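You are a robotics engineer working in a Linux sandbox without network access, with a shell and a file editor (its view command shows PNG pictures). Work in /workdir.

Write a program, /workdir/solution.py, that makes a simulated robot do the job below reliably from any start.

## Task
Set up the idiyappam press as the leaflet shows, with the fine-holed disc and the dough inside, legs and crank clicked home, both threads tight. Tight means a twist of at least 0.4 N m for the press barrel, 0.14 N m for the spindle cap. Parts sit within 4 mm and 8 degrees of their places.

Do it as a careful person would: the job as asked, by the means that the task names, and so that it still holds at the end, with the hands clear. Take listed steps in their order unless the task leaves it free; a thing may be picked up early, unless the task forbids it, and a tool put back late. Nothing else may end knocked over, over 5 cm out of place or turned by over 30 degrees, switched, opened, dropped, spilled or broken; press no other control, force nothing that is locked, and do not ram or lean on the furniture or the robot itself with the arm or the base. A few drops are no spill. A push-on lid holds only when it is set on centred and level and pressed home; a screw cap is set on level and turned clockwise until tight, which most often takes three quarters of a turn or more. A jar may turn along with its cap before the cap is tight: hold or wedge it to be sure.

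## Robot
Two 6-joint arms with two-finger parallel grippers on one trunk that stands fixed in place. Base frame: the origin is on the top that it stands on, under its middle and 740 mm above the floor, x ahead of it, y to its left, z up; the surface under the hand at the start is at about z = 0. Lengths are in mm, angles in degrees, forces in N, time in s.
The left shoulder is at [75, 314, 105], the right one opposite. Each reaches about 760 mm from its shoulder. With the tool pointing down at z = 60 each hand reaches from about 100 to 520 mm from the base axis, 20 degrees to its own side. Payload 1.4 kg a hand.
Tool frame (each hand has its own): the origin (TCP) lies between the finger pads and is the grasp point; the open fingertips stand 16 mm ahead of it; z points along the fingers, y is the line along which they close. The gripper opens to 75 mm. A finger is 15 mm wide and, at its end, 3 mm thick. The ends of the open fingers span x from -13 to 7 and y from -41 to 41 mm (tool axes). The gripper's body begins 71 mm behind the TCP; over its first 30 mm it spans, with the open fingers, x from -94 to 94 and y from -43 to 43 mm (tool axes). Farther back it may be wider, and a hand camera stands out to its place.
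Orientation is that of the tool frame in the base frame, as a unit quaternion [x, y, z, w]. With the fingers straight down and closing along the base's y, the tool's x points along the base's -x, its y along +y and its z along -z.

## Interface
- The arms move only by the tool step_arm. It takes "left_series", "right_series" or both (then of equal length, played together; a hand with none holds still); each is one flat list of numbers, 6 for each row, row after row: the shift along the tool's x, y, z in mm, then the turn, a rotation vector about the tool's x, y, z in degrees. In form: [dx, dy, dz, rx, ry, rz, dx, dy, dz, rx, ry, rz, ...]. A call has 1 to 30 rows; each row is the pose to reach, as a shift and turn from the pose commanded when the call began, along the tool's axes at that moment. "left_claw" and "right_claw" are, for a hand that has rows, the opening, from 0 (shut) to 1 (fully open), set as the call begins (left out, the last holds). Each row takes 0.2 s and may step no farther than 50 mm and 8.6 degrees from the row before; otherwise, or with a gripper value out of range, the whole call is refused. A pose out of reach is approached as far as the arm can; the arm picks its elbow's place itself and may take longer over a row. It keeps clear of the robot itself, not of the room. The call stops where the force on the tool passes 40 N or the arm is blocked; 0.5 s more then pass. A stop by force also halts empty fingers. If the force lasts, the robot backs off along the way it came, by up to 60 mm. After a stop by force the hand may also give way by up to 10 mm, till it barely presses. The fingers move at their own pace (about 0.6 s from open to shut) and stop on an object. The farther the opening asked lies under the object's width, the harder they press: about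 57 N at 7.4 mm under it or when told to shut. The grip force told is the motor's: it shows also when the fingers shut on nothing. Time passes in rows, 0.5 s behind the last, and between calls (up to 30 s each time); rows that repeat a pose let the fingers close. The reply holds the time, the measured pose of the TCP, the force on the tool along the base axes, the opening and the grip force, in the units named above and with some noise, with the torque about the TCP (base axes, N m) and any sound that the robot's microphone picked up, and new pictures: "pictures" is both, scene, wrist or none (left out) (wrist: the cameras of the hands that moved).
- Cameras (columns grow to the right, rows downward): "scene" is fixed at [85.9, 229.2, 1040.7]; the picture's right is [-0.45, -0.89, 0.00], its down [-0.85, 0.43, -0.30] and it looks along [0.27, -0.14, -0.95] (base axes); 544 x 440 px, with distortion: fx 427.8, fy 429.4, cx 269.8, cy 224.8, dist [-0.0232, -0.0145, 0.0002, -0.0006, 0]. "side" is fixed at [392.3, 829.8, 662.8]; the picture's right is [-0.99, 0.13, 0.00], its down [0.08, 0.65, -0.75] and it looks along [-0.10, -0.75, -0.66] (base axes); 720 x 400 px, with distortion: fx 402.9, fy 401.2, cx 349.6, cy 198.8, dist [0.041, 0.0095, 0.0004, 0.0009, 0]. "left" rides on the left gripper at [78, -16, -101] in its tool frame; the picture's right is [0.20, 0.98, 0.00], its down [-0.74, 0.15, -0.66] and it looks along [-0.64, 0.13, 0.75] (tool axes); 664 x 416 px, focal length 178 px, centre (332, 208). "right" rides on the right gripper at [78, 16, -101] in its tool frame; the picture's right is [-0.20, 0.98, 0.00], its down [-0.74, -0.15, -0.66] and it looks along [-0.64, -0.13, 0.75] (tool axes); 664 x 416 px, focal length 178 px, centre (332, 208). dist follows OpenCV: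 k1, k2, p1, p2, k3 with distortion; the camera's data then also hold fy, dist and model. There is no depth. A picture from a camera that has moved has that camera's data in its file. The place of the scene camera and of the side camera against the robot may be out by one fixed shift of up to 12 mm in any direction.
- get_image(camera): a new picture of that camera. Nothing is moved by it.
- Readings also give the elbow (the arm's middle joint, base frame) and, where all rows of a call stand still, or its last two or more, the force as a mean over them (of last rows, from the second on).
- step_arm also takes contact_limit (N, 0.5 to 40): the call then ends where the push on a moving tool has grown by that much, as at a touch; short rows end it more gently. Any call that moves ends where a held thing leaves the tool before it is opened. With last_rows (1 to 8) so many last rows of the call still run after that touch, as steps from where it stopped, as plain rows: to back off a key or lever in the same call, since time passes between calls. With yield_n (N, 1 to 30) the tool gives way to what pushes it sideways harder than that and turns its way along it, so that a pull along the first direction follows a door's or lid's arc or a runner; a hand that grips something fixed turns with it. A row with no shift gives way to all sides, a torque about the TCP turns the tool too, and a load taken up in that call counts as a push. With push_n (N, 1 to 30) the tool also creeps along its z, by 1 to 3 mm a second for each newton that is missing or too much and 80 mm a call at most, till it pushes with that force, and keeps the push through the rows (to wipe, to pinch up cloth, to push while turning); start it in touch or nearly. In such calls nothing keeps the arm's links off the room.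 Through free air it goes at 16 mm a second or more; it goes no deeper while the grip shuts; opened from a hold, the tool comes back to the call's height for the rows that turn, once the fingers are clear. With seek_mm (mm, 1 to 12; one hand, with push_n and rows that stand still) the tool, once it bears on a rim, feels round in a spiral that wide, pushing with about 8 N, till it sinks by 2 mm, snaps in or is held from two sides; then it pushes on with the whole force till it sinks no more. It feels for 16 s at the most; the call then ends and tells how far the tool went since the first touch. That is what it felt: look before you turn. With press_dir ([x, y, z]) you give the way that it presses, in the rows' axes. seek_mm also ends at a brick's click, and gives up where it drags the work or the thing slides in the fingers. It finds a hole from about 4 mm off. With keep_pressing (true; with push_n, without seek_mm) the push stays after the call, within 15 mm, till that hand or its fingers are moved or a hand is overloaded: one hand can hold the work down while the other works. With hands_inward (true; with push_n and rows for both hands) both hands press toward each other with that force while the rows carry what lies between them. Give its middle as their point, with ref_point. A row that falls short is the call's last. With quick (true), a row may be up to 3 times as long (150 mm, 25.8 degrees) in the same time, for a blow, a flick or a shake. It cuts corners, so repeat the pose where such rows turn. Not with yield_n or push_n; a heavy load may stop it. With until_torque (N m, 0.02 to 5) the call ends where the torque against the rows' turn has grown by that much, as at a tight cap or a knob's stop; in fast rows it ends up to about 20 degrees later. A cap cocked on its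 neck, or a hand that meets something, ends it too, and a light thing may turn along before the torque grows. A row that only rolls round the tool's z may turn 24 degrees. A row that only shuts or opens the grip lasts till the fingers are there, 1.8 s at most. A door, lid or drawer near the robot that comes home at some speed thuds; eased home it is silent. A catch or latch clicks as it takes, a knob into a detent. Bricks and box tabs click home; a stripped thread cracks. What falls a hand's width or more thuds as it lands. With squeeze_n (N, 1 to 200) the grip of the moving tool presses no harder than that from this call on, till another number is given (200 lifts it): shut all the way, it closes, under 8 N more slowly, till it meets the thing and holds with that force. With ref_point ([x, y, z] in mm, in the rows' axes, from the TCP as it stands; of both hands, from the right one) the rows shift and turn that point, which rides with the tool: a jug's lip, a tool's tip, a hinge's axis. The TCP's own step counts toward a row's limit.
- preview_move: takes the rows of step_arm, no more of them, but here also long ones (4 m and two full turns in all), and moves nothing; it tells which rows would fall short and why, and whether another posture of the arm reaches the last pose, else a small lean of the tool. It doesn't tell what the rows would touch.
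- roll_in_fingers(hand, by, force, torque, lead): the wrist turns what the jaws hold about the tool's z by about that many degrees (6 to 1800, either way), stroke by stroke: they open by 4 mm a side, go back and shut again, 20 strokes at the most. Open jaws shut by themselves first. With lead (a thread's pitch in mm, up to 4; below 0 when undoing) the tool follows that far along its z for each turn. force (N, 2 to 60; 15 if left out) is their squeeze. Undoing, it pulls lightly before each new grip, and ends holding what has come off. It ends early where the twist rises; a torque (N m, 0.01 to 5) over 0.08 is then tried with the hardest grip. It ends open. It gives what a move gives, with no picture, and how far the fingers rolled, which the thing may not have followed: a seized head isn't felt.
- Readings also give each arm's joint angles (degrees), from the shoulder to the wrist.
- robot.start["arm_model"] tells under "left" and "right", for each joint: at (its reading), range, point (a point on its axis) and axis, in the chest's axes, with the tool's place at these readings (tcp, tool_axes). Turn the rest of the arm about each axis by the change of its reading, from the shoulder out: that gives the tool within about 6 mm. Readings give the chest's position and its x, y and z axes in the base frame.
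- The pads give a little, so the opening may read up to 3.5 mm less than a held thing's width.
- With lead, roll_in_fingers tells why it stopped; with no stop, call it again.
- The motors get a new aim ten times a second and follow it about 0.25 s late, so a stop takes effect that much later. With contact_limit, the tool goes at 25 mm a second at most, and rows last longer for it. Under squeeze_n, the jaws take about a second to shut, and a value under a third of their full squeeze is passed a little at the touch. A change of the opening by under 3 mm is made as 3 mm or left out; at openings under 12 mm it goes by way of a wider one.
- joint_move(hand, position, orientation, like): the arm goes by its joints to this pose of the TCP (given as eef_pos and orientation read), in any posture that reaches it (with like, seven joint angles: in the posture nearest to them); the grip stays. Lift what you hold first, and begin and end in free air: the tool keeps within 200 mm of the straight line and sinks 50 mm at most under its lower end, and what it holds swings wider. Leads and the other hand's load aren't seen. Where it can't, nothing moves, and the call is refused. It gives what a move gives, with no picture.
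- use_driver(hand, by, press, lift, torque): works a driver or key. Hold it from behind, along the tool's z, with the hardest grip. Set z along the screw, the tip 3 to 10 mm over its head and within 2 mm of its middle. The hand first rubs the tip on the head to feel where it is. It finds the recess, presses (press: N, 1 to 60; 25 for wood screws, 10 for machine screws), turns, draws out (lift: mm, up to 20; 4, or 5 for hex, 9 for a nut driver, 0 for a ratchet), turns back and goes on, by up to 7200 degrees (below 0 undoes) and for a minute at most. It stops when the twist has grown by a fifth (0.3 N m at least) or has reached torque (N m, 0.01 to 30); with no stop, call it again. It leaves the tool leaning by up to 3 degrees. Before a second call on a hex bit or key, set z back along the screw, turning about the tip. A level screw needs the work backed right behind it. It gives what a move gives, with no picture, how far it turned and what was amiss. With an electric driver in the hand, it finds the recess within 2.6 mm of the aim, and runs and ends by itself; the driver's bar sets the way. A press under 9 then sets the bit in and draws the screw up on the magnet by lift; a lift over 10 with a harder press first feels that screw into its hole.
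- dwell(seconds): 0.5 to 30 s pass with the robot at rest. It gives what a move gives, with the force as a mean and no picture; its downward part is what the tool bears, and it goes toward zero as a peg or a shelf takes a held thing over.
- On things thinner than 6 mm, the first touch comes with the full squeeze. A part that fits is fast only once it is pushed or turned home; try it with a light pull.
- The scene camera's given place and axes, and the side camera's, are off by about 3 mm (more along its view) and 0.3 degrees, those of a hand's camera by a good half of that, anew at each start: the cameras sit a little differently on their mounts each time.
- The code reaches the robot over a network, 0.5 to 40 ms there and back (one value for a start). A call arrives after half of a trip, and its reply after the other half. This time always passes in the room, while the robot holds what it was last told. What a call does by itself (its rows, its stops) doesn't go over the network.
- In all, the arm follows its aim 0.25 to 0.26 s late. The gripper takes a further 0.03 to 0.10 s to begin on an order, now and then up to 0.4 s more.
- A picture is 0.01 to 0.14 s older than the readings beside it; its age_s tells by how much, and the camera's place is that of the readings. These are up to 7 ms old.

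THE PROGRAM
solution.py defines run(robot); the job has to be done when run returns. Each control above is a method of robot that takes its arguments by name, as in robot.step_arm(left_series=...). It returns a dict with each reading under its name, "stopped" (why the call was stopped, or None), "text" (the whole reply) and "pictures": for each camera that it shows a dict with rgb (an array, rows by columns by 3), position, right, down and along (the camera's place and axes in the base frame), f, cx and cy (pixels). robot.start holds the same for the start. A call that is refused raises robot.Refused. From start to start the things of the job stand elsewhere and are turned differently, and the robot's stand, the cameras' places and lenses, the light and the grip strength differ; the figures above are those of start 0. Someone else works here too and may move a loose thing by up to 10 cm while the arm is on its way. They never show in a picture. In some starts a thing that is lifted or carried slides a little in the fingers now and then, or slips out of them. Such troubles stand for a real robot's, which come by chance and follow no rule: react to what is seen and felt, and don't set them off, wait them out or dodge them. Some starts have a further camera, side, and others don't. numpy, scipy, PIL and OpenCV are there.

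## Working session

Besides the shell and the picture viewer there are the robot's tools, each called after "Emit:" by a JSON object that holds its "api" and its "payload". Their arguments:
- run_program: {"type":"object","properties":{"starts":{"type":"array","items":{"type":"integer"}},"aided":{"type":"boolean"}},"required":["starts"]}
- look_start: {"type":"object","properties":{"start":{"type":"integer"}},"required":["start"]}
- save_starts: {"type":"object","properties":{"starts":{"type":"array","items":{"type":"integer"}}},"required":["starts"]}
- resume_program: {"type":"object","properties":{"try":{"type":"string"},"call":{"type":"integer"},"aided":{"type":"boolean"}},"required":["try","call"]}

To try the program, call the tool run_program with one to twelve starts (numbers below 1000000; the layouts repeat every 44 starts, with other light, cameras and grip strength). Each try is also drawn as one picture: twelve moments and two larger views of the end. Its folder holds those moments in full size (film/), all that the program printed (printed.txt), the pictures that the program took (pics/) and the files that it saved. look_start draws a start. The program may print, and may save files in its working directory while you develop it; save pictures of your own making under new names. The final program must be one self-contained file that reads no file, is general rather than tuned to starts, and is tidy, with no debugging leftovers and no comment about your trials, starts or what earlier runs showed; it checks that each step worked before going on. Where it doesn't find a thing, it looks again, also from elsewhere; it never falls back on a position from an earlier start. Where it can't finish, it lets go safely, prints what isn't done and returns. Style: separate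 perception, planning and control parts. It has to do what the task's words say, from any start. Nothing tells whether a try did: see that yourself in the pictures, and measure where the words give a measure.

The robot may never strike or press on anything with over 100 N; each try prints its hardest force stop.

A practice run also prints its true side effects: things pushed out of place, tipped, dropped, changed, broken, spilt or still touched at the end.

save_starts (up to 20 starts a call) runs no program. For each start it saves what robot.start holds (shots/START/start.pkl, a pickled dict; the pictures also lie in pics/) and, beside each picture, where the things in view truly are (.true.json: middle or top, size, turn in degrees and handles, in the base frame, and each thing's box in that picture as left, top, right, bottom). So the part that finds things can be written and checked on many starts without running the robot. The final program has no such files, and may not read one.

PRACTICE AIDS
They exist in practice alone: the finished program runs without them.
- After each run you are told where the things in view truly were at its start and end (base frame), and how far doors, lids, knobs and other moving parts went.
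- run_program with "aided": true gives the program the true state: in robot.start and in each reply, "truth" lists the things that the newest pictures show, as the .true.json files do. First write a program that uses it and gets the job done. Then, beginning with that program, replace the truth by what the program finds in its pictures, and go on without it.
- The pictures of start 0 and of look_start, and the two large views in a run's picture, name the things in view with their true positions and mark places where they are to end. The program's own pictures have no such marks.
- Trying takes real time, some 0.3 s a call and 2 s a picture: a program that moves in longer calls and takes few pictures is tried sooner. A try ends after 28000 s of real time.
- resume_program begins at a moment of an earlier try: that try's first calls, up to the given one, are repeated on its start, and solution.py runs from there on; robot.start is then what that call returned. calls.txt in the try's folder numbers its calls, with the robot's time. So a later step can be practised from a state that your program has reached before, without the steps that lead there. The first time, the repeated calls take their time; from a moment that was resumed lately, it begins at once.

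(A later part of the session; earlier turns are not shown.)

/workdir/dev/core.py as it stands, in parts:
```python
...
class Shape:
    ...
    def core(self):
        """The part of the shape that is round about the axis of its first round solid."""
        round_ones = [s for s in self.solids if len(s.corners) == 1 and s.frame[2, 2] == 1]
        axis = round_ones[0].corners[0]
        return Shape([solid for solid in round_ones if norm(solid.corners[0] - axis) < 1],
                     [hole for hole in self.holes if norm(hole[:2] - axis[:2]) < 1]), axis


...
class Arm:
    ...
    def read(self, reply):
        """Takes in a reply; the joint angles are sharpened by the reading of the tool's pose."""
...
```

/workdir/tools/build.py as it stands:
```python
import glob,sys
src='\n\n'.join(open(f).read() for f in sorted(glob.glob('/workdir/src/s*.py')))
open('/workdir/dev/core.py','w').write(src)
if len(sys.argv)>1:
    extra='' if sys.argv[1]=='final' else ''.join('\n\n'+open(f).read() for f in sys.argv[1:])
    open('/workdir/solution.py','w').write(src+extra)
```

Emit:
{"api": "run_program", "payload": {"starts": [265,266,268,269,272,273,274,275], "aided": true}}

```text
start 265: the program ran to its end; ended at 1252 s after 733 calls; force stops 0; side effects: none; picture: runs/035_start265/film.png
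truly, at the start (base frame, mm): round press board middle [365.0, 161.0, 10.0], turned -95.0 degrees; noodle dish middle [311.0, 539.0, 14.0], turned -92.0 degrees; three-cornered bracket middle [311.0, 386.0, 15.0], turned -92.0 degrees; fine-holed disc middle [268.0, -91.0, 16.0], turned -90.0 degrees; rice dough roll middle [359.0, -3.0, 31.0], turned -90.0 degrees; brass piston middle [353.0, -81.0, 16.0], turned -90.0 degrees; press leg middle [449.0, 554.0, 54.0], turned -92.0 degrees; press leg middle [448.0, 499.0, 54.0], turned -92.0 degrees; press leg middle [446.0, 444.0, 54.0], turned -92.0 degrees; press barrel middle [443.0, -28.0, 44.0], turned -90.0 degrees; spindle cap middle [442.0, -142.0, 39.0], turned -90.0 degrees; press crank middle [352.0, -188.0, 23.0], turned -90.0 degrees; slotted disc middle [267.0, -171.0, 16.0], turned -90.0 degrees; dark tray middle [348.0, 453.0, 10.0], turned -92.0 degrees; dark tray middle [358.0, -111.0, 7.0], turned -90.0 degrees; star-holed disc middle [268.0, -11.0, 16.0], turned -90.0 degrees
truly, at the end (base frame, mm): round press board middle [363.0, 159.0, 10.0], turned -97.0 degrees; noodle dish middle [364.0, 160.0, 30.0], turned -164.0 degrees; three-cornered bracket middle [378.0, 157.0, 101.0], turned -97.0 degrees; fine-holed disc middle [363.0, 159.0, 97.0], turned -55.0 degrees; rice dough roll middle [363.0, 158.0, 126.0], turned -70.0 degrees; brass piston middle [363.0, 159.0, 165.0], turned -51.0 degrees; press leg middle [326.0, 109.0, 54.0], turned -163.0 degrees; press leg middle [339.0, 216.0, 54.0], turned -120.0 degrees; press leg middle [425.0, 151.0, 54.0], turned -137.0 degrees; press barrel middle [359.0, 138.0, 139.0], turned -101.0 degrees; spindle cap middle [363.0, 159.0, 204.0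], turned -81.0 degrees; press crank middle [360.0, 131.0, 246.0], turned -96.0 degrees; dark tray middle [348.0, 453.0, 10.0], turned -92.0 degrees
Setback (set in the bracket): stopped in row 4 (left hand): the held thing left the tool; the commanded pose is now the measured one
Setback (set in the bracket): stopped in row 5 (left hand): the held thing left the tool; the commanded pose is now the measured one
The press is set up.

start 266: the program ran to its end; ended at 1125 s after 684 calls; force stops 0; side effects: none; picture: runs/035_start266/film.png
truly, at the start (base frame, mm): round press board middle [331.0, 168.0, 10.0], turned -96.0 degrees; noodle dish middle [295.0, 528.0, 14.0], turned -85.0 degrees; three-cornered bracket middle [315.0, 376.0, 15.0], turned -85.0 degrees; fine-holed disc middle [244.0, -91.0, 16.0], turned -84.0 degrees; rice dough roll middle [325.0, 6.0, 31.0], turned -84.0 degrees; brass piston middle [328.0, -73.0, 16.0], turned -84.0 degrees; press leg middle [430.0, 561.0, 54.0], turned -85.0 degrees; press leg middle [435.0, 506.0, 54.0], turned -85.0 degrees; press leg middle [441.0, 451.0, 54.0], turned -85.0 degrees; press barrel middle [412.0, -10.0, 44.0], turned -84.0 degrees; spindle cap middle [423.0, -123.0, 39.0], turned -84.0 degrees; press crank middle [338.0, -179.0, 23.0], turned -84.0 degrees; slotted disc middle [252.0, -171.0, 16.0], turned -84.0 degrees; dark tray middle [335.0, -102.0, 7.0], turned -84.0 degrees; dark tray middle [343.0, 447.0, 10.0], turned -85.0 degrees; star-holed disc middle [236.0, -11.0, 16.0], turned -84.0 degrees
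truly, at the end (base frame, mm): round press board middle [329.0, 165.0, 10.0], turned -97.0 degrees; noodle dish middle [329.0, 166.0, 30.0], turned -155.0 degrees; three-cornered bracket middle [344.0, 163.0, 101.0], turned -98.0 degrees; fine-holed disc middle [328.0, 164.0, 97.0], turned -48.0 degrees; rice dough roll middle [328.0, 164.0, 126.0], turned -63.0 degrees; brass piston middle [328.0, 165.0, 165.0], turned -41.0 degrees; press leg middle [391.0, 157.0, 54.0], turned -159.0 degrees; press leg middle [306.0, 223.0, 54.0], turned -147.0 degrees; press leg middle [292.0, 116.0, 54.0], turned -146.0 degrees; press barrel middle [325.0, 144.0, 139.0], turned -101.0 degrees; spindle cap middle [329.0, 165.0, 204.0], turned -73.0 degrees; press crank middle [325.0, 138.0, 246.0], turned -98.0 degrees; dark tray middle [343.0, 447.0, 10.0], turned -85.0 degrees; slotted disc middle [252.0, -171.0, 16.0], turned -84.0 degrees
Setback (set in the cap): stopped in row 6 (left hand): the held thing left the tool; the commanded pose is now the measured one
The press is set up.

start 268: the program ran to its end; ended at 1076 s after 668 calls; force stops 0; side effects: none; picture: runs/035_start268/film.png
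truly, at the start (base frame, mm): round press board middle [297.0, 121.0, 10.0], turned -89.0 degrees; noodle dish middle [257.0, 516.0, 14.0], turned -96.0 degrees; three-cornered bracket middle [245.0, 364.0, 15.0], turned -96.0 degrees; fine-holed disc middle [197.0, -124.0, 16.0], turned -93.0 degrees; rice dough roll middle [292.0, -41.0, 31.0], turned -93.0 degrees; brass piston middle [283.0, -119.0, 16.0], turned -93.0 degrees; press leg middle [396.0, 521.0, 54.0], turned -96.0 degrees; press leg middle [390.0, 466.0, 54.0], turned -96.0 degrees; press leg middle [384.0, 411.0, 54.0], turned -96.0 degrees; press barrel middle [376.0, -70.0, 44.0], turned -93.0 degrees; spindle cap middle [369.0, -184.0, 39.0], turned -93.0 degrees; press crank middle [276.0, -226.0, 23.0], turned -93.0 degrees; dark tray middle [287.0, 427.0, 10.0], turned -96.0 degrees; dark tray middle [286.0, -149.0, 7.0], turned -93.0 degrees; slotted disc middle [193.0, -204.0, 16.0], turned -93.0 degrees; press leaflet middle [567.0, 98.0, 133.0], turned -90.0 degrees
truly, at the end (base frame, mm): round press board middle [298.0, 123.0, 10.0], turned -96.0 degrees; noodle dish middle [298.0, 125.0, 30.0], turned -173.0 degrees; three-cornered bracket middle [288.0, 110.0, 101.0], turned 143.0 degrees; fine-holed disc middle [297.0, 122.0, 97.0], turned -65.0 degrees; rice dough roll middle [297.0, 123.0, 126.0], turned -90.0 degrees; brass piston middle [298.0, 123.0, 165.0], turned -66.0 degrees; press leg middle [273.0, 180.0, 54.0], turned -169.0 degrees; press leg middle [261.0, 73.0, 54.0], turned -158.0 degrees; press leg middle [359.0, 116.0, 54.0], turned -153.0 degrees; press barrel middle [293.0, 102.0, 139.0], turned -101.0 degrees; spindle cap middle [297.0, 123.0, 204.0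], turned -53.0 degrees; press crank middle [295.0, 95.0, 246.0], turned -95.0 degrees; dark tray middle [287.0, 427.0, 10.0], turned -96.0 degrees; slotted disc middle [193.0, -204.0, 16.0], turned -93.0 degrees
The press is set up.

start 269: the program ran to its end; ended at 1159 s after 677 calls; force stops 0; side effects: none; picture: runs/035_start269/film.png
truly, at the start (base frame, mm): round press board middle [328.0, -125.0, 10.0], turned -107.0 degrees; noodle dish middle [280.0, 266.0, 14.0], turned -101.0 degrees; three-cornered bracket middle [257.0, 115.0, 15.0], turned -101.0 degrees; fine-holed disc middle [268.0, -385.0, 16.0], turned -87.0 degrees; rice dough roll middle [352.0, -292.0, 31.0], turned -87.0 degrees; brass piston middle [352.0, -371.0, 16.0], turned -87.0 degrees; press leg middle [419.0, 260.0, 54.0], turned -101.0 degrees; press leg middle [409.0, 206.0, 54.0], turned -101.0 degrees; press leg middle [399.0, 152.0, 54.0], turned -101.0 degrees; press barrel middle [439.0, -312.0, 44.0], turned -87.0 degrees; spindle cap middle [445.0, -425.0, 39.0], turned -87.0 degrees; press crank middle [358.0, -478.0, 23.0], turned -87.0 degrees; dark tray middle [359.0, -400.0, 7.0], turned -87.0 degrees; star-holed disc middle [263.0, -306.0, 16.0], turned -87.0 degrees; dark tray middle [304.0, 175.0, 10.0], turned -101.0 degrees; slotted disc middle [272.0, -465.0, 16.0], turned -87.0 degrees
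truly, at the end (base frame, mm): round press board middle [329.0, -127.0, 10.0], turned -110.0 degrees; noodle dish middle [329.0, -128.0, 30.0], turned 161.0 degrees; three-cornered bracket middle [344.0, -133.0, 101.0], turned -110.0 degrees; fine-holed disc middle [329.0, -128.0, 97.0], turned -34.0 degrees; rice dough roll middle [329.0, -128.0, 126.0], turned -43.0 degrees; brass piston middle [329.0, -127.0, 165.0], turned -27.0 degrees; press leg middle [282.0, -167.0, 54.0], turned -162.0 degrees; press leg middle [318.0, -66.0, 54.0], turned -144.0 degrees; press leg middle [388.0, -148.0, 54.0], turned -134.0 degrees; press barrel middle [321.0, -147.0, 139.0], turned -112.0 degrees; spindle cap middle [329.0, -128.0, 204.0], turned -37.0 degrees; press crank middle [320.0, -153.0, 246.0], turned -110.0 degrees; slotted disc middle [272.0, -465.0, 16.0], turned -87.0 degrees; star-holed disc middle [263.0, -306.0, 16.0], turned -87.0 degrees; dark tray middle [359.0, -400.0, 7.0], turned -87.0 degrees
Setback (set in the dough): the dough is not where it was
The press is set up.

start 272: the program ran to its end; ended at 1069 s after 657 calls; force stops 0; side effects: none; picture: runs/035_start272/film.png
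truly, at the start (base frame, mm): round press board middle [364.0, 67.0, 10.0], turned -100.0 degrees; noodle dish middle [278.0, 442.0, 14.0], turned -91.0 degrees; three-cornered bracket middle [281.0, 289.0, 15.0], turned -91.0 degrees; fine-holed disc middle [274.0, -188.0, 16.0], turned -91.0 degrees; rice dough roll middle [366.0, -102.0, 31.0], turned -91.0 degrees; brass piston middle [359.0, -180.0, 16.0], turned -91.0 degrees; press leg middle [417.0, 459.0, 54.0], turned -91.0 degrees; press leg middle [416.0, 404.0, 54.0], turned -91.0 degrees; press leg middle [415.0, 349.0, 54.0], turned -91.0 degrees; press barrel middle [450.0, -128.0, 44.0], turned -91.0 degrees; spindle cap middle [448.0, -241.0, 39.0], turned -91.0 degrees; press crank middle [357.0, -287.0, 23.0], turned -91.0 degrees; dark tray middle [317.0, 356.0, 10.0], turned -91.0 degrees; dark tray middle [363.0, -210.0, 7.0], turned -91.0 degrees; slotted disc middle [272.0, -268.0, 16.0], turned -91.0 degrees; star-holed disc middle [275.0, -108.0, 16.0], turned -91.0 degrees
truly, at the end (base frame, mm): round press board middle [363.0, 67.0, 10.0], turned -102.0 degrees; noodle dish middle [365.0, 66.0, 30.0], turned -147.0 degrees; three-cornered bracket middle [378.0, 63.0, 101.0], turned -103.0 degrees; fine-holed disc middle [362.0, 67.0, 97.0], turned -66.0 degrees; rice dough roll middle [364.0, 68.0, 126.0], turned -96.0 degrees; brass piston middle [363.0, 67.0, 165.0], turned -71.0 degrees; press leg middle [321.0, 21.0, 54.0], turned -166.0 degrees; press leg middle [344.0, 126.0, 54.0], turned -142.0 degrees; press leg middle [424.0, 54.0, 54.0], turned -136.0 degrees; press barrel middle [357.0, 46.0, 139.0], turned -107.0 degrees; spindle cap middle [363.0, 67.0, 204.0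], turned -50.0 degrees; press crank middle [357.0, 40.0, 246.0], turned -103.0 degrees; dark tray middle [317.0, 356.0, 10.0], turned -91.0 degrees; slotted disc middle [272.0, -268.0, 16.0], turned -91.0 degrees
The press is set up.

start 273: the program ran to its end; ended at 1152 s after 678 calls; force stops 0; side effects: none; picture: runs/035_start273/film.png
truly, at the start (base frame, mm): round press board middle [311.0, -114.0, 10.0], turned -85.0 degrees; noodle dish middle [301.0, 244.0, 14.0], turned -93.0 degrees; three-cornered bracket middle [300.0, 91.0, 15.0], turned -93.0 degrees; fine-holed disc middle [257.0, -369.0, 16.0], turned -98.0 degrees; rice dough roll middle [358.0, -294.0, 31.0], turned -98.0 degrees; brass piston middle [343.0, -370.0, 16.0], turned -98.0 degrees; press leg middle [440.0, 258.0, 54.0], turned -93.0 degrees; press leg middle [437.0, 203.0, 54.0], turned -93.0 degrees; press leg middle [435.0, 149.0, 54.0], turned -93.0 degrees; press barrel middle [439.0, -329.0, 44.0], turned -98.0 degrees; spindle cap middle [423.0, -442.0, 39.0], turned -98.0 degrees; press crank middle [328.0, -477.0, 23.0], turned -98.0 degrees; star-holed disc middle [268.0, -289.0, 16.0], turned -98.0 degrees; dark tray middle [343.0, -401.0, 7.0], turned -98.0 degrees; dark tray middle [337.0, 158.0, 10.0], turned -93.0 degrees; slotted disc middle [246.0, -448.0, 16.0], turned -98.0 degrees
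truly, at the end (base frame, mm): round press board middle [310.0, -116.0, 10.0], turned -89.0 degrees; noodle dish middle [309.0, -115.0, 30.0], turned -172.0 degrees; three-cornered bracket middle [325.0, -116.0, 101.0], turned -89.0 degrees; fine-holed disc middle [310.0, -116.0, 97.0], turned -47.0 degrees; rice dough roll middle [310.0, -116.0, 126.0], turned -64.0 degrees; brass piston middle [310.0, -117.0, 165.0], turned -50.0 degrees; press leg middle [278.0, -63.0, 54.0], turned -148.0 degrees; press leg middle [280.0, -170.0, 54.0], turned -145.0 degrees; press leg middle [372.0, -115.0, 54.0], turned -142.0 degrees; press barrel middle [309.0, -137.0, 139.0], turned -93.0 degrees; spindle cap middle [310.0, -116.0, 204.0], turned -43.0 degrees; press crank middle [310.0, -143.0, 246.0], turned -89.0 degrees; slotted disc middle [246.0, -448.0, 16.0], turned -98.0 degrees; dark tray middle [343.0, -401.0, 7.0], turned -98.0 degrees; star-holed disc middle [268.0, -289.0, 16.0], turned -98.0 degrees
Setback (set in the dough): the dough is not where it was
The press is set up.

start 274: the program ran to its end; ended at 1062 s after 647 calls; force stops 0; side effects: none; picture: runs/035_start274/film.png
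truly, at the start (base frame, mm): round press board middle [323.0, -145.0, 10.0], turned -90.0 degrees; noodle dish middle [294.0, 252.0, 14.0], turned -92.0 degrees; three-cornered bracket middle [293.0, 99.0, 15.0], turned -92.0 degrees; fine-holed disc middle [244.0, -385.0, 16.0], turned -97.0 degrees; rice dough roll middle [344.0, -310.0, 31.0], turned -97.0 degrees; brass piston middle [329.0, -386.0, 16.0], turned -97.0 degrees; press leg middle [432.0, 267.0, 54.0], turned -92.0 degrees; press leg middle [430.0, 212.0, 54.0], turned -92.0 degrees; press leg middle [428.0, 157.0, 54.0], turned -92.0 degrees; press barrel middle [425.0, -344.0, 44.0], turned -97.0 degrees; spindle cap middle [411.0, -457.0, 39.0], turned -97.0 degrees; press crank middle [316.0, -493.0, 23.0], turned -97.0 degrees; dark tray middle [330.0, 165.0, 10.0], turned -92.0 degrees; star-holed disc middle [254.0, -306.0, 16.0], turned -97.0 degrees; dark tray middle [331.0, -417.0, 7.0], turned -97.0 degrees; press leaflet middle [603.0, -166.0, 133.0], turned -91.0 degrees
truly, at the end (base frame, mm): round press board middle [322.0, -147.0, 10.0], turned -93.0 degrees; noodle dish middle [323.0, -147.0, 30.0], turned -113.0 degrees; three-cornered bracket middle [338.0, -148.0, 101.0], turned -94.0 degrees; fine-holed disc middle [322.0, -148.0, 97.0], turned -47.0 degrees; rice dough roll middle [323.0, -147.0, 126.0], turned -68.0 degrees; brass piston middle [323.0, -148.0, 165.0], turned -66.0 degrees; press leg middle [288.0, -199.0, 54.0], turned -155.0 degrees; press leg middle [295.0, -92.0, 54.0], turned -141.0 degrees; press leg middle [384.0, -151.0, 54.0], turned -128.0 degrees; press barrel middle [320.0, -168.0, 139.0], turned -98.0 degrees; spindle cap middle [323.0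, -147.0, 204.0], turned -45.0 degrees; press crank middle [321.0, -174.0, 246.0], turned -94.0 degrees; slotted disc middle [234.0, -465.0, 16.0], turned -97.0 degrees; dark tray middle [331.0, -417.0, 7.0], turned -97.0 degrees; star-holed disc middle [254.0, -306.0, 16.0], turned -97.0 degrees
The press is set up.

start 275: the program ran to its end; ended at 1042 s after 642 calls; force stops 0; side effects: none; picture: runs/035_start275/film.png
truly, at the start (base frame, mm): round press board middle [308.0, 152.0, 10.0], turned -95.0 degrees; noodle dish middle [317.0, 532.0, 14.0], turned -99.0 degrees; three-cornered bracket middle [297.0, 381.0, 15.0], turned -99.0 degrees; fine-holed disc middle [276.0, -89.0, 16.0], turned -91.0 degrees; rice dough roll middle [367.0, -2.0, 31.0], turned -91.0 degrees; brass piston middle [361.0, -80.0, 16.0], turned -91.0 degrees; press leg middle [456.0, 530.0, 54.0], turned -99.0 degrees; press leg middle [447.0, 475.0, 54.0], turned -99.0 degrees; press leg middle [438.0, 421.0, 54.0], turned -99.0 degrees; press barrel middle [452.0, -27.0, 44.0], turned -91.0 degrees; spindle cap middle [450.0, -141.0, 39.0], turned -91.0 degrees; press crank middle [359.0, -187.0, 23.0], turned -91.0 degrees; slotted disc middle [274.0, -169.0, 16.0], turned -91.0 degrees; dark tray middle [365.0, -110.0, 7.0], turned -91.0 degrees; dark tray middle [342.0, 442.0, 10.0], turned -99.0 degrees; star-holed disc middle [277.0, -9.0, 16.0], turned -91.0 degrees
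truly, at the end (base frame, mm): round press board middle [306.0, 149.0, 10.0], turned -97.0 degrees; noodle dish middle [306.0, 148.0, 30.0], turned -130.0 degrees; three-cornered bracket middle [321.0, 147.0, 101.0], turned -98.0 degrees; fine-holed disc middle [305.0, 149.0, 97.0], turned -64.0 degrees; rice dough roll middle [307.0, 149.0, 126.0], turned -113.0 degrees; brass piston middle [306.0, 149.0, 165.0], turned -72.0 degrees; press leg middle [269.0, 100.0, 54.0], turned -176.0 degrees; press leg middle [282.0, 206.0, 54.0], turned -135.0 degrees; press leg middle [367.0, 142.0, 54.0], turned -146.0 degrees; press barrel middle [301.0, 128.0, 139.0], turned -101.0 degrees; spindle cap middle [306.0, 149.0, 204.0], turned -90.0 degrees; press crank middle [303.0, 122.0, 246.0], turned -97.0 degrees; dark tray middle [342.0, 442.0, 10.0], turned -99.0 degrees; slotted disc middle [274.0, -169.0, 16.0], turned -91.0 degrees
The press is set up.
```

```bash
cd /workdir; cp -r src tmp/src_035; cat src/s10_geom.py; sed -n 1,216p src/s30_vision.py
```

```text
# ======================================================================================
# Geometry and kinematics
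# ======================================================================================

UP = np.array([0.0, 0.0, 1.0])


def rot(vector):
    """Rotation matrix of a rotation vector given in degrees."""
    return cv2.Rodrigues(np.radians(np.asarray(vector, float)))[0]


def rotvec(matrix):
    return Rotation.from_matrix(matrix[:3, :3]).as_rotvec(degrees=True)


def pose(place=(0, 0, 0), turn=None):
    matrix = np.eye(4)
    matrix[:3, 3] = place
    if turn is not None:
        matrix[:3, :3] = turn
    return matrix


def upright(place, yaw=0.0):
    return pose(place, rot([0, 0, yaw]))


def inverse(matrix):
    return pose(-matrix[:3, :3].T @ matrix[:3, 3], matrix[:3, :3].T)


def apply(matrix, points):
    return np.asarray(points, float) @ matrix[:3, :3].T + matrix[:3, 3]


def shifted(matrix, shift):
    return pose(shift) @ matrix


def turn_about(pivot, vector):
    """The motion that turns space about a point."""
    turn = rot(vector)
    return pose(pivot - turn @ pivot, turn)


def yaw_of(matrix):
    return np.degrees(np.arctan2(matrix[1, 0] - matrix[0, 1], matrix[0, 0] + matrix[1, 1]))


def lean_of(matrix):
    return np.degrees(np.arccos(np.clip(matrix[2, 2], -1, 1)))


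def bearing(vector):
    return np.degrees(np.arctan2(vector[1], vector[0]))


def polar(radius, angle, z=0.0):
    return np.array([radius * np.cos(np.radians(angle)), radius * np.sin(np.radians(angle)), z])


def wrap(angle, period=360.0):
    return (angle + period / 2) % period - period / 2


def norm(vector):
    return np.linalg.norm(vector, axis=-1)


def tool_turn(heading, tilt):
    """Fingers closing level, leaning from straight down toward the heading by the tilt."""
    return rot([0, 0, heading]) @ rot([0, 180 - tilt, 0])


def heading_of(tool):
    return bearing(tool[:3, 1]) - 90


def tilt_of(tool):
    return bearing((-tool[2, 2], -tool[2, 0]))


class Kinematics:
    """One arm: base yaw, three parallel pitch joints, wrist yaw and wrist roll."""

    SHOULDER, UPPER_ARM, FOREARM, WRIST = (20, 0, 0), (0, 0, 264), (245, 0, 60), (74, 0, 0)
    TCP = np.array([44.0, 0.0, 166.3])
    FLANGE = rot([0, 90, 0])
    LOW = np.array([-148.0, -88, -66, -88, -88, -118])
    HIGH = np.array([148.0, 118, 85, 88, 88, 118])
    MASSES = (1.4, 1.0, 0.45, 0.35, 0.7)

    def __init__(self, base):
        self.base = np.asarray(base, float)

    def chain(self, q):
        """Points on the joints' axes, the axes, and the tool's pose."""
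        points, axes = [self.base], [UP]
        turn, place = rot([0, 0, q[0]]), self.base
        for link, angle in zip((self.SHOULDER, self.UPPER_ARM, self.FOREARM), q[1:4]):
            place = place + turn @ link
            points.append(place)
            axes.append(turn[:, 1])
            turn = turn @ rot([0, angle, 0])
        place = place + turn @ self.WRIST
        points += [place, place]
        axes.append(-turn[:, 2])
        turn = turn @ rot([0, 0, -q[4]])
        axes.append(turn[:, 0])
        turn = turn @ rot([q[5], 0, 0]) @ self.FLANGE
        return np.array(points), np.array(axes), pose(place + turn @ self.TCP, turn)

    def tool(self, q):
        return self.chain(q)[2]

    def jacobian(self, q, point):
        """Shift (mm) of a point on the tool and turn (degrees) for a degree of each joint."""
        points, axes, _ = self.chain(q)
        return np.vstack([np.radians(np.cross(axes, point - points).T), axes.T])

    def joints(self, tool):
        """Joint angles for a pose; beyond reach the elbow comes out straight, past its limit."""
        wrist = apply(tool, -self.TCP) - self.base
        yaw = bearing(wrist)
        hand = rot([0, 0, -yaw]) @ tool[:3, :3] @ self.FLANGE.T
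        pitch = np.arctan2(-hand[2, 0], hand[0, 0])
        out = np.hypot(*wrist[:2]) - self.SHOULDER[0] - self.WRIST[0] * np.cos(pitch)
        up = wrist[2] + self.WRIST[0] * np.sin(pitch)
        upper, fore, span = self.UPPER_ARM[2], norm(self.FOREARM), np.hypot(out, up)
        bend = np.arccos(np.clip((upper ** 2 + span ** 2 - fore ** 2) / (2 * upper * span), -1, 1))
        shoulder = np.pi / 2 - np.arctan2(up, out) - bend
        forearm = (np.arctan2(self.FOREARM[2], self.FOREARM[0])
                   - np.arctan2(up - upper * np.cos(shoulder), out - upper * np.sin(shoulder)))
        return np.r_[yaw, np.degrees([shoulder, forearm - shoulder, pitch - forearm,
                                      -np.arcsin(np.clip(hand[1, 0], -1, 1)),
                                      np.arctan2(-hand[1, 2], hand[1, 1])])]

    def margin(self, q):
        """Degrees to the nearest joint limit."""
        return min((q - self.LOW).min(), (self.HIGH - q).min())

    def gravity(self, q, load=0.0):
        """Torques (N m) that the arm's weight, and a load (kg) at the TCP, put on the joints."""
        points, axes, tool = self.chain(q)
        centres = [*(points[1:4] + points[2:5]) / 2, points[4], apply(tool, (-35, 0, -85))]
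        weights = [*zip(range(1, 6), self.MASSES, centres), (5, load, tool[:3, 3])]
        lever = np.cross(UP, axes)
        return np.array([sum(-9.81e-3 * mass * (centre - points[j]) @ lever[j]
                             for link, mass, centre in weights if link >= j) for j in range(6)])
# ======================================================================================
# Perception: pictures, and the fitting of the models' outlines to them
# ======================================================================================

def camera_pose(picture):
    axes = np.array([picture["right"], picture["down"], picture["along"]], float).T
    return pose(picture["position"], Rotation.from_matrix(axes).as_matrix())


def sample(image, pixels, mode=cv2.INTER_LINEAR):
    """Image values at an array of pixel positions, zero outside the image."""
    flat = pixels.reshape(-1, 2).astype(np.float32)
    padded = np.zeros(((len(flat) // 1024 + 1) * 1024, 2), np.float32)
    padded[:len(flat)] = flat
    values = cv2.remap(image, padded.reshape(-1, 1024, 2), None, mode)
    return values.reshape(len(padded), *image.shape[2:])[:len(flat)].reshape(
        pixels.shape[:-1] + image.shape[2:])


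def tints(rgb):
    """Brightness, yellowness and redness, as logarithms."""
    red, green, blue = np.moveaxis(np.log(rgb + 4), -1, 0)
    return np.stack([(red + green) / 2, (red + green) / 2 - blue, red - green], -1)


def thinned(source, count):
    """A mask that keeps no more than so many evenly spread points of each feature."""
    sizes = np.unique(source, return_counts=True)[1]
    return np.concatenate([(np.arange(n) + 0.5) % (n / min(n, count)) < 1 for n in sizes] + [[]]) > 0


class Rig:
    """What is learnt about one camera and, for a hand's camera, about the arm that bears it."""

    SAG = np.array([0.0, 0.05, 0.02, 0.35, 0.3, 0.0])          # degrees for each N m
    PLAY = np.array([0.14, 0.03, 0.01, 0.02, 0.08, 0.06])      # degrees that a link trails its motor
    ARM_SPREAD = (1, 1, 1, 3, 2.5, 2.5, 2, 2, 3, 0.2, 0.2, 0.2, 15, 8, 4, 0.6, 1.2, 0.01)
    FIXED_SPREAD = (1e-3,) * 6 + (8, 8, 8, 0.4, 0.4, 0.4) + (1e-3,) * 6

    def __init__(self, mount, kinematics=None):
        self.mount, self.kinematics = mount, kinematics
        self.errors = np.zeros(18)     # joint zeros; shift and turn of the camera; of the arm's foot
        self.spread = np.array(self.ARM_SPREAD if kinematics else self.FIXED_SPREAD, float)
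        self.table_tints = None

    def bend(self, q, drag=0.0, load=0.0):
        """How far the links lie from their motors, by weight and by play in the gears."""
        return self.SAG * self.kinematics.gravity(q, load) - self.PLAY * drag

    def foot(self):
        return shifted(turn_about(self.kinematics.base, self.errors[15:]), self.errors[12:15])

    def camera(self):
        return self.mount @ pose(self.errors[6:9], rot(self.errors[9:12]))

    def chain(self, q):
        """As the kinematics' chain, with the errors taken in."""
        points, axes, tool = self.kinematics.chain(q + self.errors[:6])
        foot = self.foot()
        return apply(foot, points), axes @ foot[:3, :3].T, foot @ tool

    def learn_table(self, views, points):
        """Takes the brighter half of what shows at these points as the table's colour."""
        found = np.vstack([tints(sample(view.image, view.project(points))[view.visible(points)])
                           for view in views])
        self.table_tints = np.median(found[found[:, 0] >= np.median(found[:, 0])], axis=0)


def twists_about(pivot, axes):
    """Twists (columns) of a mm along each axis, then of a degree about each axis."""
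    return np.c_[np.r_[axes.T, np.zeros((3, 3))], np.radians(np.c_[np.cross(pivot, axes), axes].T)]


class View:
    """One picture with the pose of its camera and the parts of the hand that stood in its way."""

    DIRECTIONS = 8

    def __init__(self, picture, rig, joints=None, own_hulls=()):
        self.rig, self.joints, self.own_hulls = rig, joints, list(own_hulls)
        self.jitter = np.zeros(6)
        self.image = cv2.GaussianBlur(picture["rgb"].astype(np.float32), (0, 0), 0.6)
        self.size = np.array(self.image.shape[1::-1])
        self.focal = np.array([picture["f"], picture.get("fy", picture["f"])])
        self.centre = np.array([picture["cx"], picture["cy"]]) - 0.5
        self.dist = picture.get("dist")
        self.maps = {}
        self.update()

    def update(self):
        """Works out the camera's pose, and how it moves with each unknown of the rig."""
        self.twists = np.zeros((6, 18))
        self.tool = np.eye(4)
        if self.joints is not None:
            points, axes, self.tool = self.rig.chain(self.joints + self.jitter)
            self.twists[:, :6] = np.radians(np.c_[np.cross(points, axes), axes].T)
            self.twists[:, 12:] = twists_about(points[0], np.eye(3))
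        self.pose = self.tool @ self.rig.camera()
        self.eye = self.pose[:3, 3]
        self.twists[:, 6:12] = twists_about(self.eye, self.pose[:3, :3].T)

    def project(self, points):
        local = (points - self.eye) @ self.pose[:3, :3]
        flat = local[..., :2] / np.maximum(local[..., 2:], 1e-3)
        if self.dist is not None:
            k1, k2, p1, p2, k3 = self.dist
            x, y = np.moveaxis(flat.clip(-1.2, 1.2), -1, 0)
            r2 = x * x + y * y
            gain = 1 + r2 * (k1 + r2 * (k2 + r2 * k3))
            flat = np.stack([x * gain + 2 * p1 * x * y + p2 * (r2 + 2 * x * x),
                             y * gain + 2 * p2 * x * y + p1 * (r2 + 2 * y * y)], -1)
        return flat.clip(-50, 50) * self.focal + self.centre

    def inside(self, pixels, border=4):
        return ((pixels > border) & (pixels < self.size - 1 - border)).all(-1)

    def visible(self, points, things=()):
        """Which points lie in the picture and are hidden by neither the hand nor the things."""
        seen = self.inside(self.project(points))
        hulls = [(hull, self.tool @ frame) for hull, frame in self.own_hulls]
        for hull, frame in hulls + [item for thing in things for item in thing.hulls()]:
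            if seen.any():
                back = inverse(frame)
                seen[seen] = ~hull.hides(apply(back, self.eye), apply(back, points[seen]))
        return seen

    def outline(self, shape, frame):
        """The outline of a shape at a pose as this camera would see it, in the shape's frame."""
        eye = apply(inverse(frame), self.eye)
        return shape.contour(eye, max(2.0 * norm(eye) / self.focal[0], 1.2))

    def contour(self, thing, things, count=70):
        """Points and tangents of the outline of a thing that nothing hides, in its own frame."""
        points, tangents, source = self.outline(thing.shape, thing.pose)
        keep = np.flatnonzero(self.visible(apply(thing.pose, points), set(things) - {thing}))
        keep = keep[thinned(source[keep], count)]
        return points[keep], tangents[keep]

    def normals(self, points, tangents):
        pixels = self.project(points)
        along = self.project(points + 0.5 * tangents) - pixels
        along /= np.maximum(norm(along), 1e-9)[..., None]
        return pixels, along[..., ::-1] * (1, -1)

    def nearest_edges(self, pixels, normals, reach):
        """Offset of the likeliest edge from each outline point, and how distinct it is."""
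        steps = np.arange(-2 * np.ceil(reach) - 2, 2 * np.ceil(reach) + 3) / 2
        line = pixels[:, None] + steps[:, None] * normals[:, None]
        side = 0.8 * normals[:, None, ::-1] * (1, -1)
        colours = sum(sample(self.image, line + k * side, cv2.INTER_CUBIC) for k in (-1, 0, 1)) / 3
        slope = norm(colours[:, 2:] - colours[:, :-2])
        slope[~(self.inside(line[:, 2:], 1) & self.inside(line[:, :-2], 1))] = 0
        left, mid, right = slope[:, :-2], slope[:, 1:-1], slope[:, 2:]
        clear = self.distinctness(mid, colours[:, 2:-2])
        merit = (((mid > left) & (mid >= right)) * clear * np.sqrt(mid)
                 * np.exp(-2 * (steps[2:-2] / reach) ** 2))
        best = np.arange(len(pixels)), merit.argmax(1)
        bend = np.minimum(left[best] - 2 * mid[best] + right[best], -1e-6)
        offset = steps[2:-2][best[1]] + (0.25 * (left[best] - right[best]) / bend).clip(-0.5, 0.5)
        return offset, np.where(merit[best] > 0, clear[best], 0.0)

    @staticmethod
    def distinctness(slope, colours):
        return slope ** 2 / (slope ** 2 + (0.035 * norm(colours) + 3.0) ** 2)

    def leverage(self, points, normals):
        """Pixels that each point moves along its normal for a twist of space (mm, radians)."""
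        local = (points - self.eye) @ self.pose[:3, :3]
        scaled = normals * self.focal / local[:, 2:]
        pull = np.c_[scaled, -(scaled * local[:, :2]).sum(1) / local[:, 2]] @ self.pose[:3, :3].T
        return np.c_[pull, np.cross(points, pull)]

    def map(self, name):
        """A picture of bytes: the evidence of a colour, or where the hand leaves the sight open."""
        if name not in self.maps:
            values = self.open_sight() if name == "open" else self.evidence(name)
            self.maps[name] = (255 * values).astype(np.uint8)
        return self.maps[name]

    def open_sight(self):
        grid = np.mgrid[4:self.size[1]:8, 4:self.size[0]:8][::-1].reshape(2, -1).T
        rays = np.c_[(grid - self.centre) / self.focal, np.ones(len(grid))]
        points = apply(self.pose, 400 * rays)
        seen = self.visible(points) | ~self.inside(self.project(points))
        seen = seen.reshape(len(range(4, self.size[1], 8)), -1).astype(np.uint8)
        return cv2.resize(seen, tuple(self.size), interpolation=cv2.INTER_NEAREST)

    def evidence(self, colour):
        bright, yellow, red = np.moveaxis(tints(self.image) - self.rig.table_tints, -1, 0)
        brass = (yellow + 0.4 * np.minimum(bright, 0) - 0.18) / 0.08
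        margin = {"yellow": np.minimum(brass, (0.65 - red) / 0.1),
                  "pale": np.minimum((0.2 - yellow) / 0.06, (bright + 0.85) / 0.15),
                  "dark": np.minimum((-0.6 - bright) / 0.15, -brass),
                  "black": (-1.25 - bright) / 0.2, "red": (red - 0.6) / 0.1}[colour]
        return 0.5 + 0.5 * np.tanh(margin / 2)

    def edge_maps(self, slack):
        """For each direction, how distinct an edge lies within slack pixels."""
        if slack not in self.maps:
            across, down = (cv2.Sobel(self.image, -1, *order, scale=0.125) for order in ((1, 0), (0, 1)))
            xx, yy, xy = (across ** 2).sum(-1), (down ** 2).sum(-1), (across * down).sum(-1)
            slope, twice = np.sqrt(xx + yy), np.arctan2(2 * xy, xx - yy)
            ridge = slope >= 0.8 * cv2.dilate(slope, np.ones((3, 3)))
            clear = 255 * self.distinctness(slope, self.image) * ridge
            disc = cv2.getStructuringElement(cv2.MORPH_ELLIPSE, (2 * slack + 1,) * 2)
            self.maps[slack] = np.array([
                cv2.dilate((clear * np.cos(twice - angle).clip(0) ** 2).astype(np.uint8), disc)
                for angle in np.arange(self.DIRECTIONS, dtype=np.float32) * 2 * np.pi / self.DIRECTIONS])
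        return self.maps[slack]

    def look_up(self, maps, channels, points):
        """Values (0 to 1) of a stack of maps where points show, and whether they do."""
        pixels = self.project(points)
        u, v = np.moveaxis(pixels.round().astype(int).clip(0, self.size - 1), -1, 0)
        seen = self.inside(pixels) & (self.map("open")[v, u] > 0)
        return maps[channels, v, u] * seen / 255, seen
```

```bash
cd /workdir; python tools/build.py; awk 'length>110{print FILENAME":"FNR": "length}' src/*.py; awk 'length>100' src/*.py | wc -l; python - <<'E'
import ast,re,collections
s=open('/workdir/dev/core.py').read();t=ast.parse(s)
names=collections.Counter(re.findall(r'[A-Za-z_]\w*',s))
for n in ast.walk(t):
    c=[]
    if isinstance(n,(ast.FunctionDef,ast.ClassDef)): c=[n.name]+([a.arg for a in n.args.args] if isinstance(n,ast.FunctionDef) else [])
    elif isinstance(n,ast.Name) and isinstance(n.ctx,ast.Store): c=[n.id]
    elif isinstance(n,ast.Attribute) and isinstance(n.ctx,ast.Store): c=[n.attr]
    elif isinstance(n,ast.alias): c=[n.asname or n.name]
    for x in c:
        if names[x]<2: print('unused',x)
for f in ast.walk(t):
    if isinstance(f,ast.FunctionDef):
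        st={n.id for n in ast.walk(f) if isinstance(n,ast.Name) and isinstance(n.ctx,ast.Store)}|{a.arg for a in f.args.args}
        ld={n.id for n in ast.walk(f) if isinstance(n,ast.Name) and isinstance(n.ctx,ast.Load)}
        u=st-ld-{'_','self'}
        if u: print(f.name,u)
E
```

```text
src/s50_bench.py:84: 112
src/s50_bench.py:151: 117
src/s70_control.py:16: 111
src/s70_control.py:53: 111
src/s80_job.py:6: 112
src/s80_job.py:245: 119
src/s80_job.py:255: 118
src/s80_job.py:276: 113
61
unused run
```

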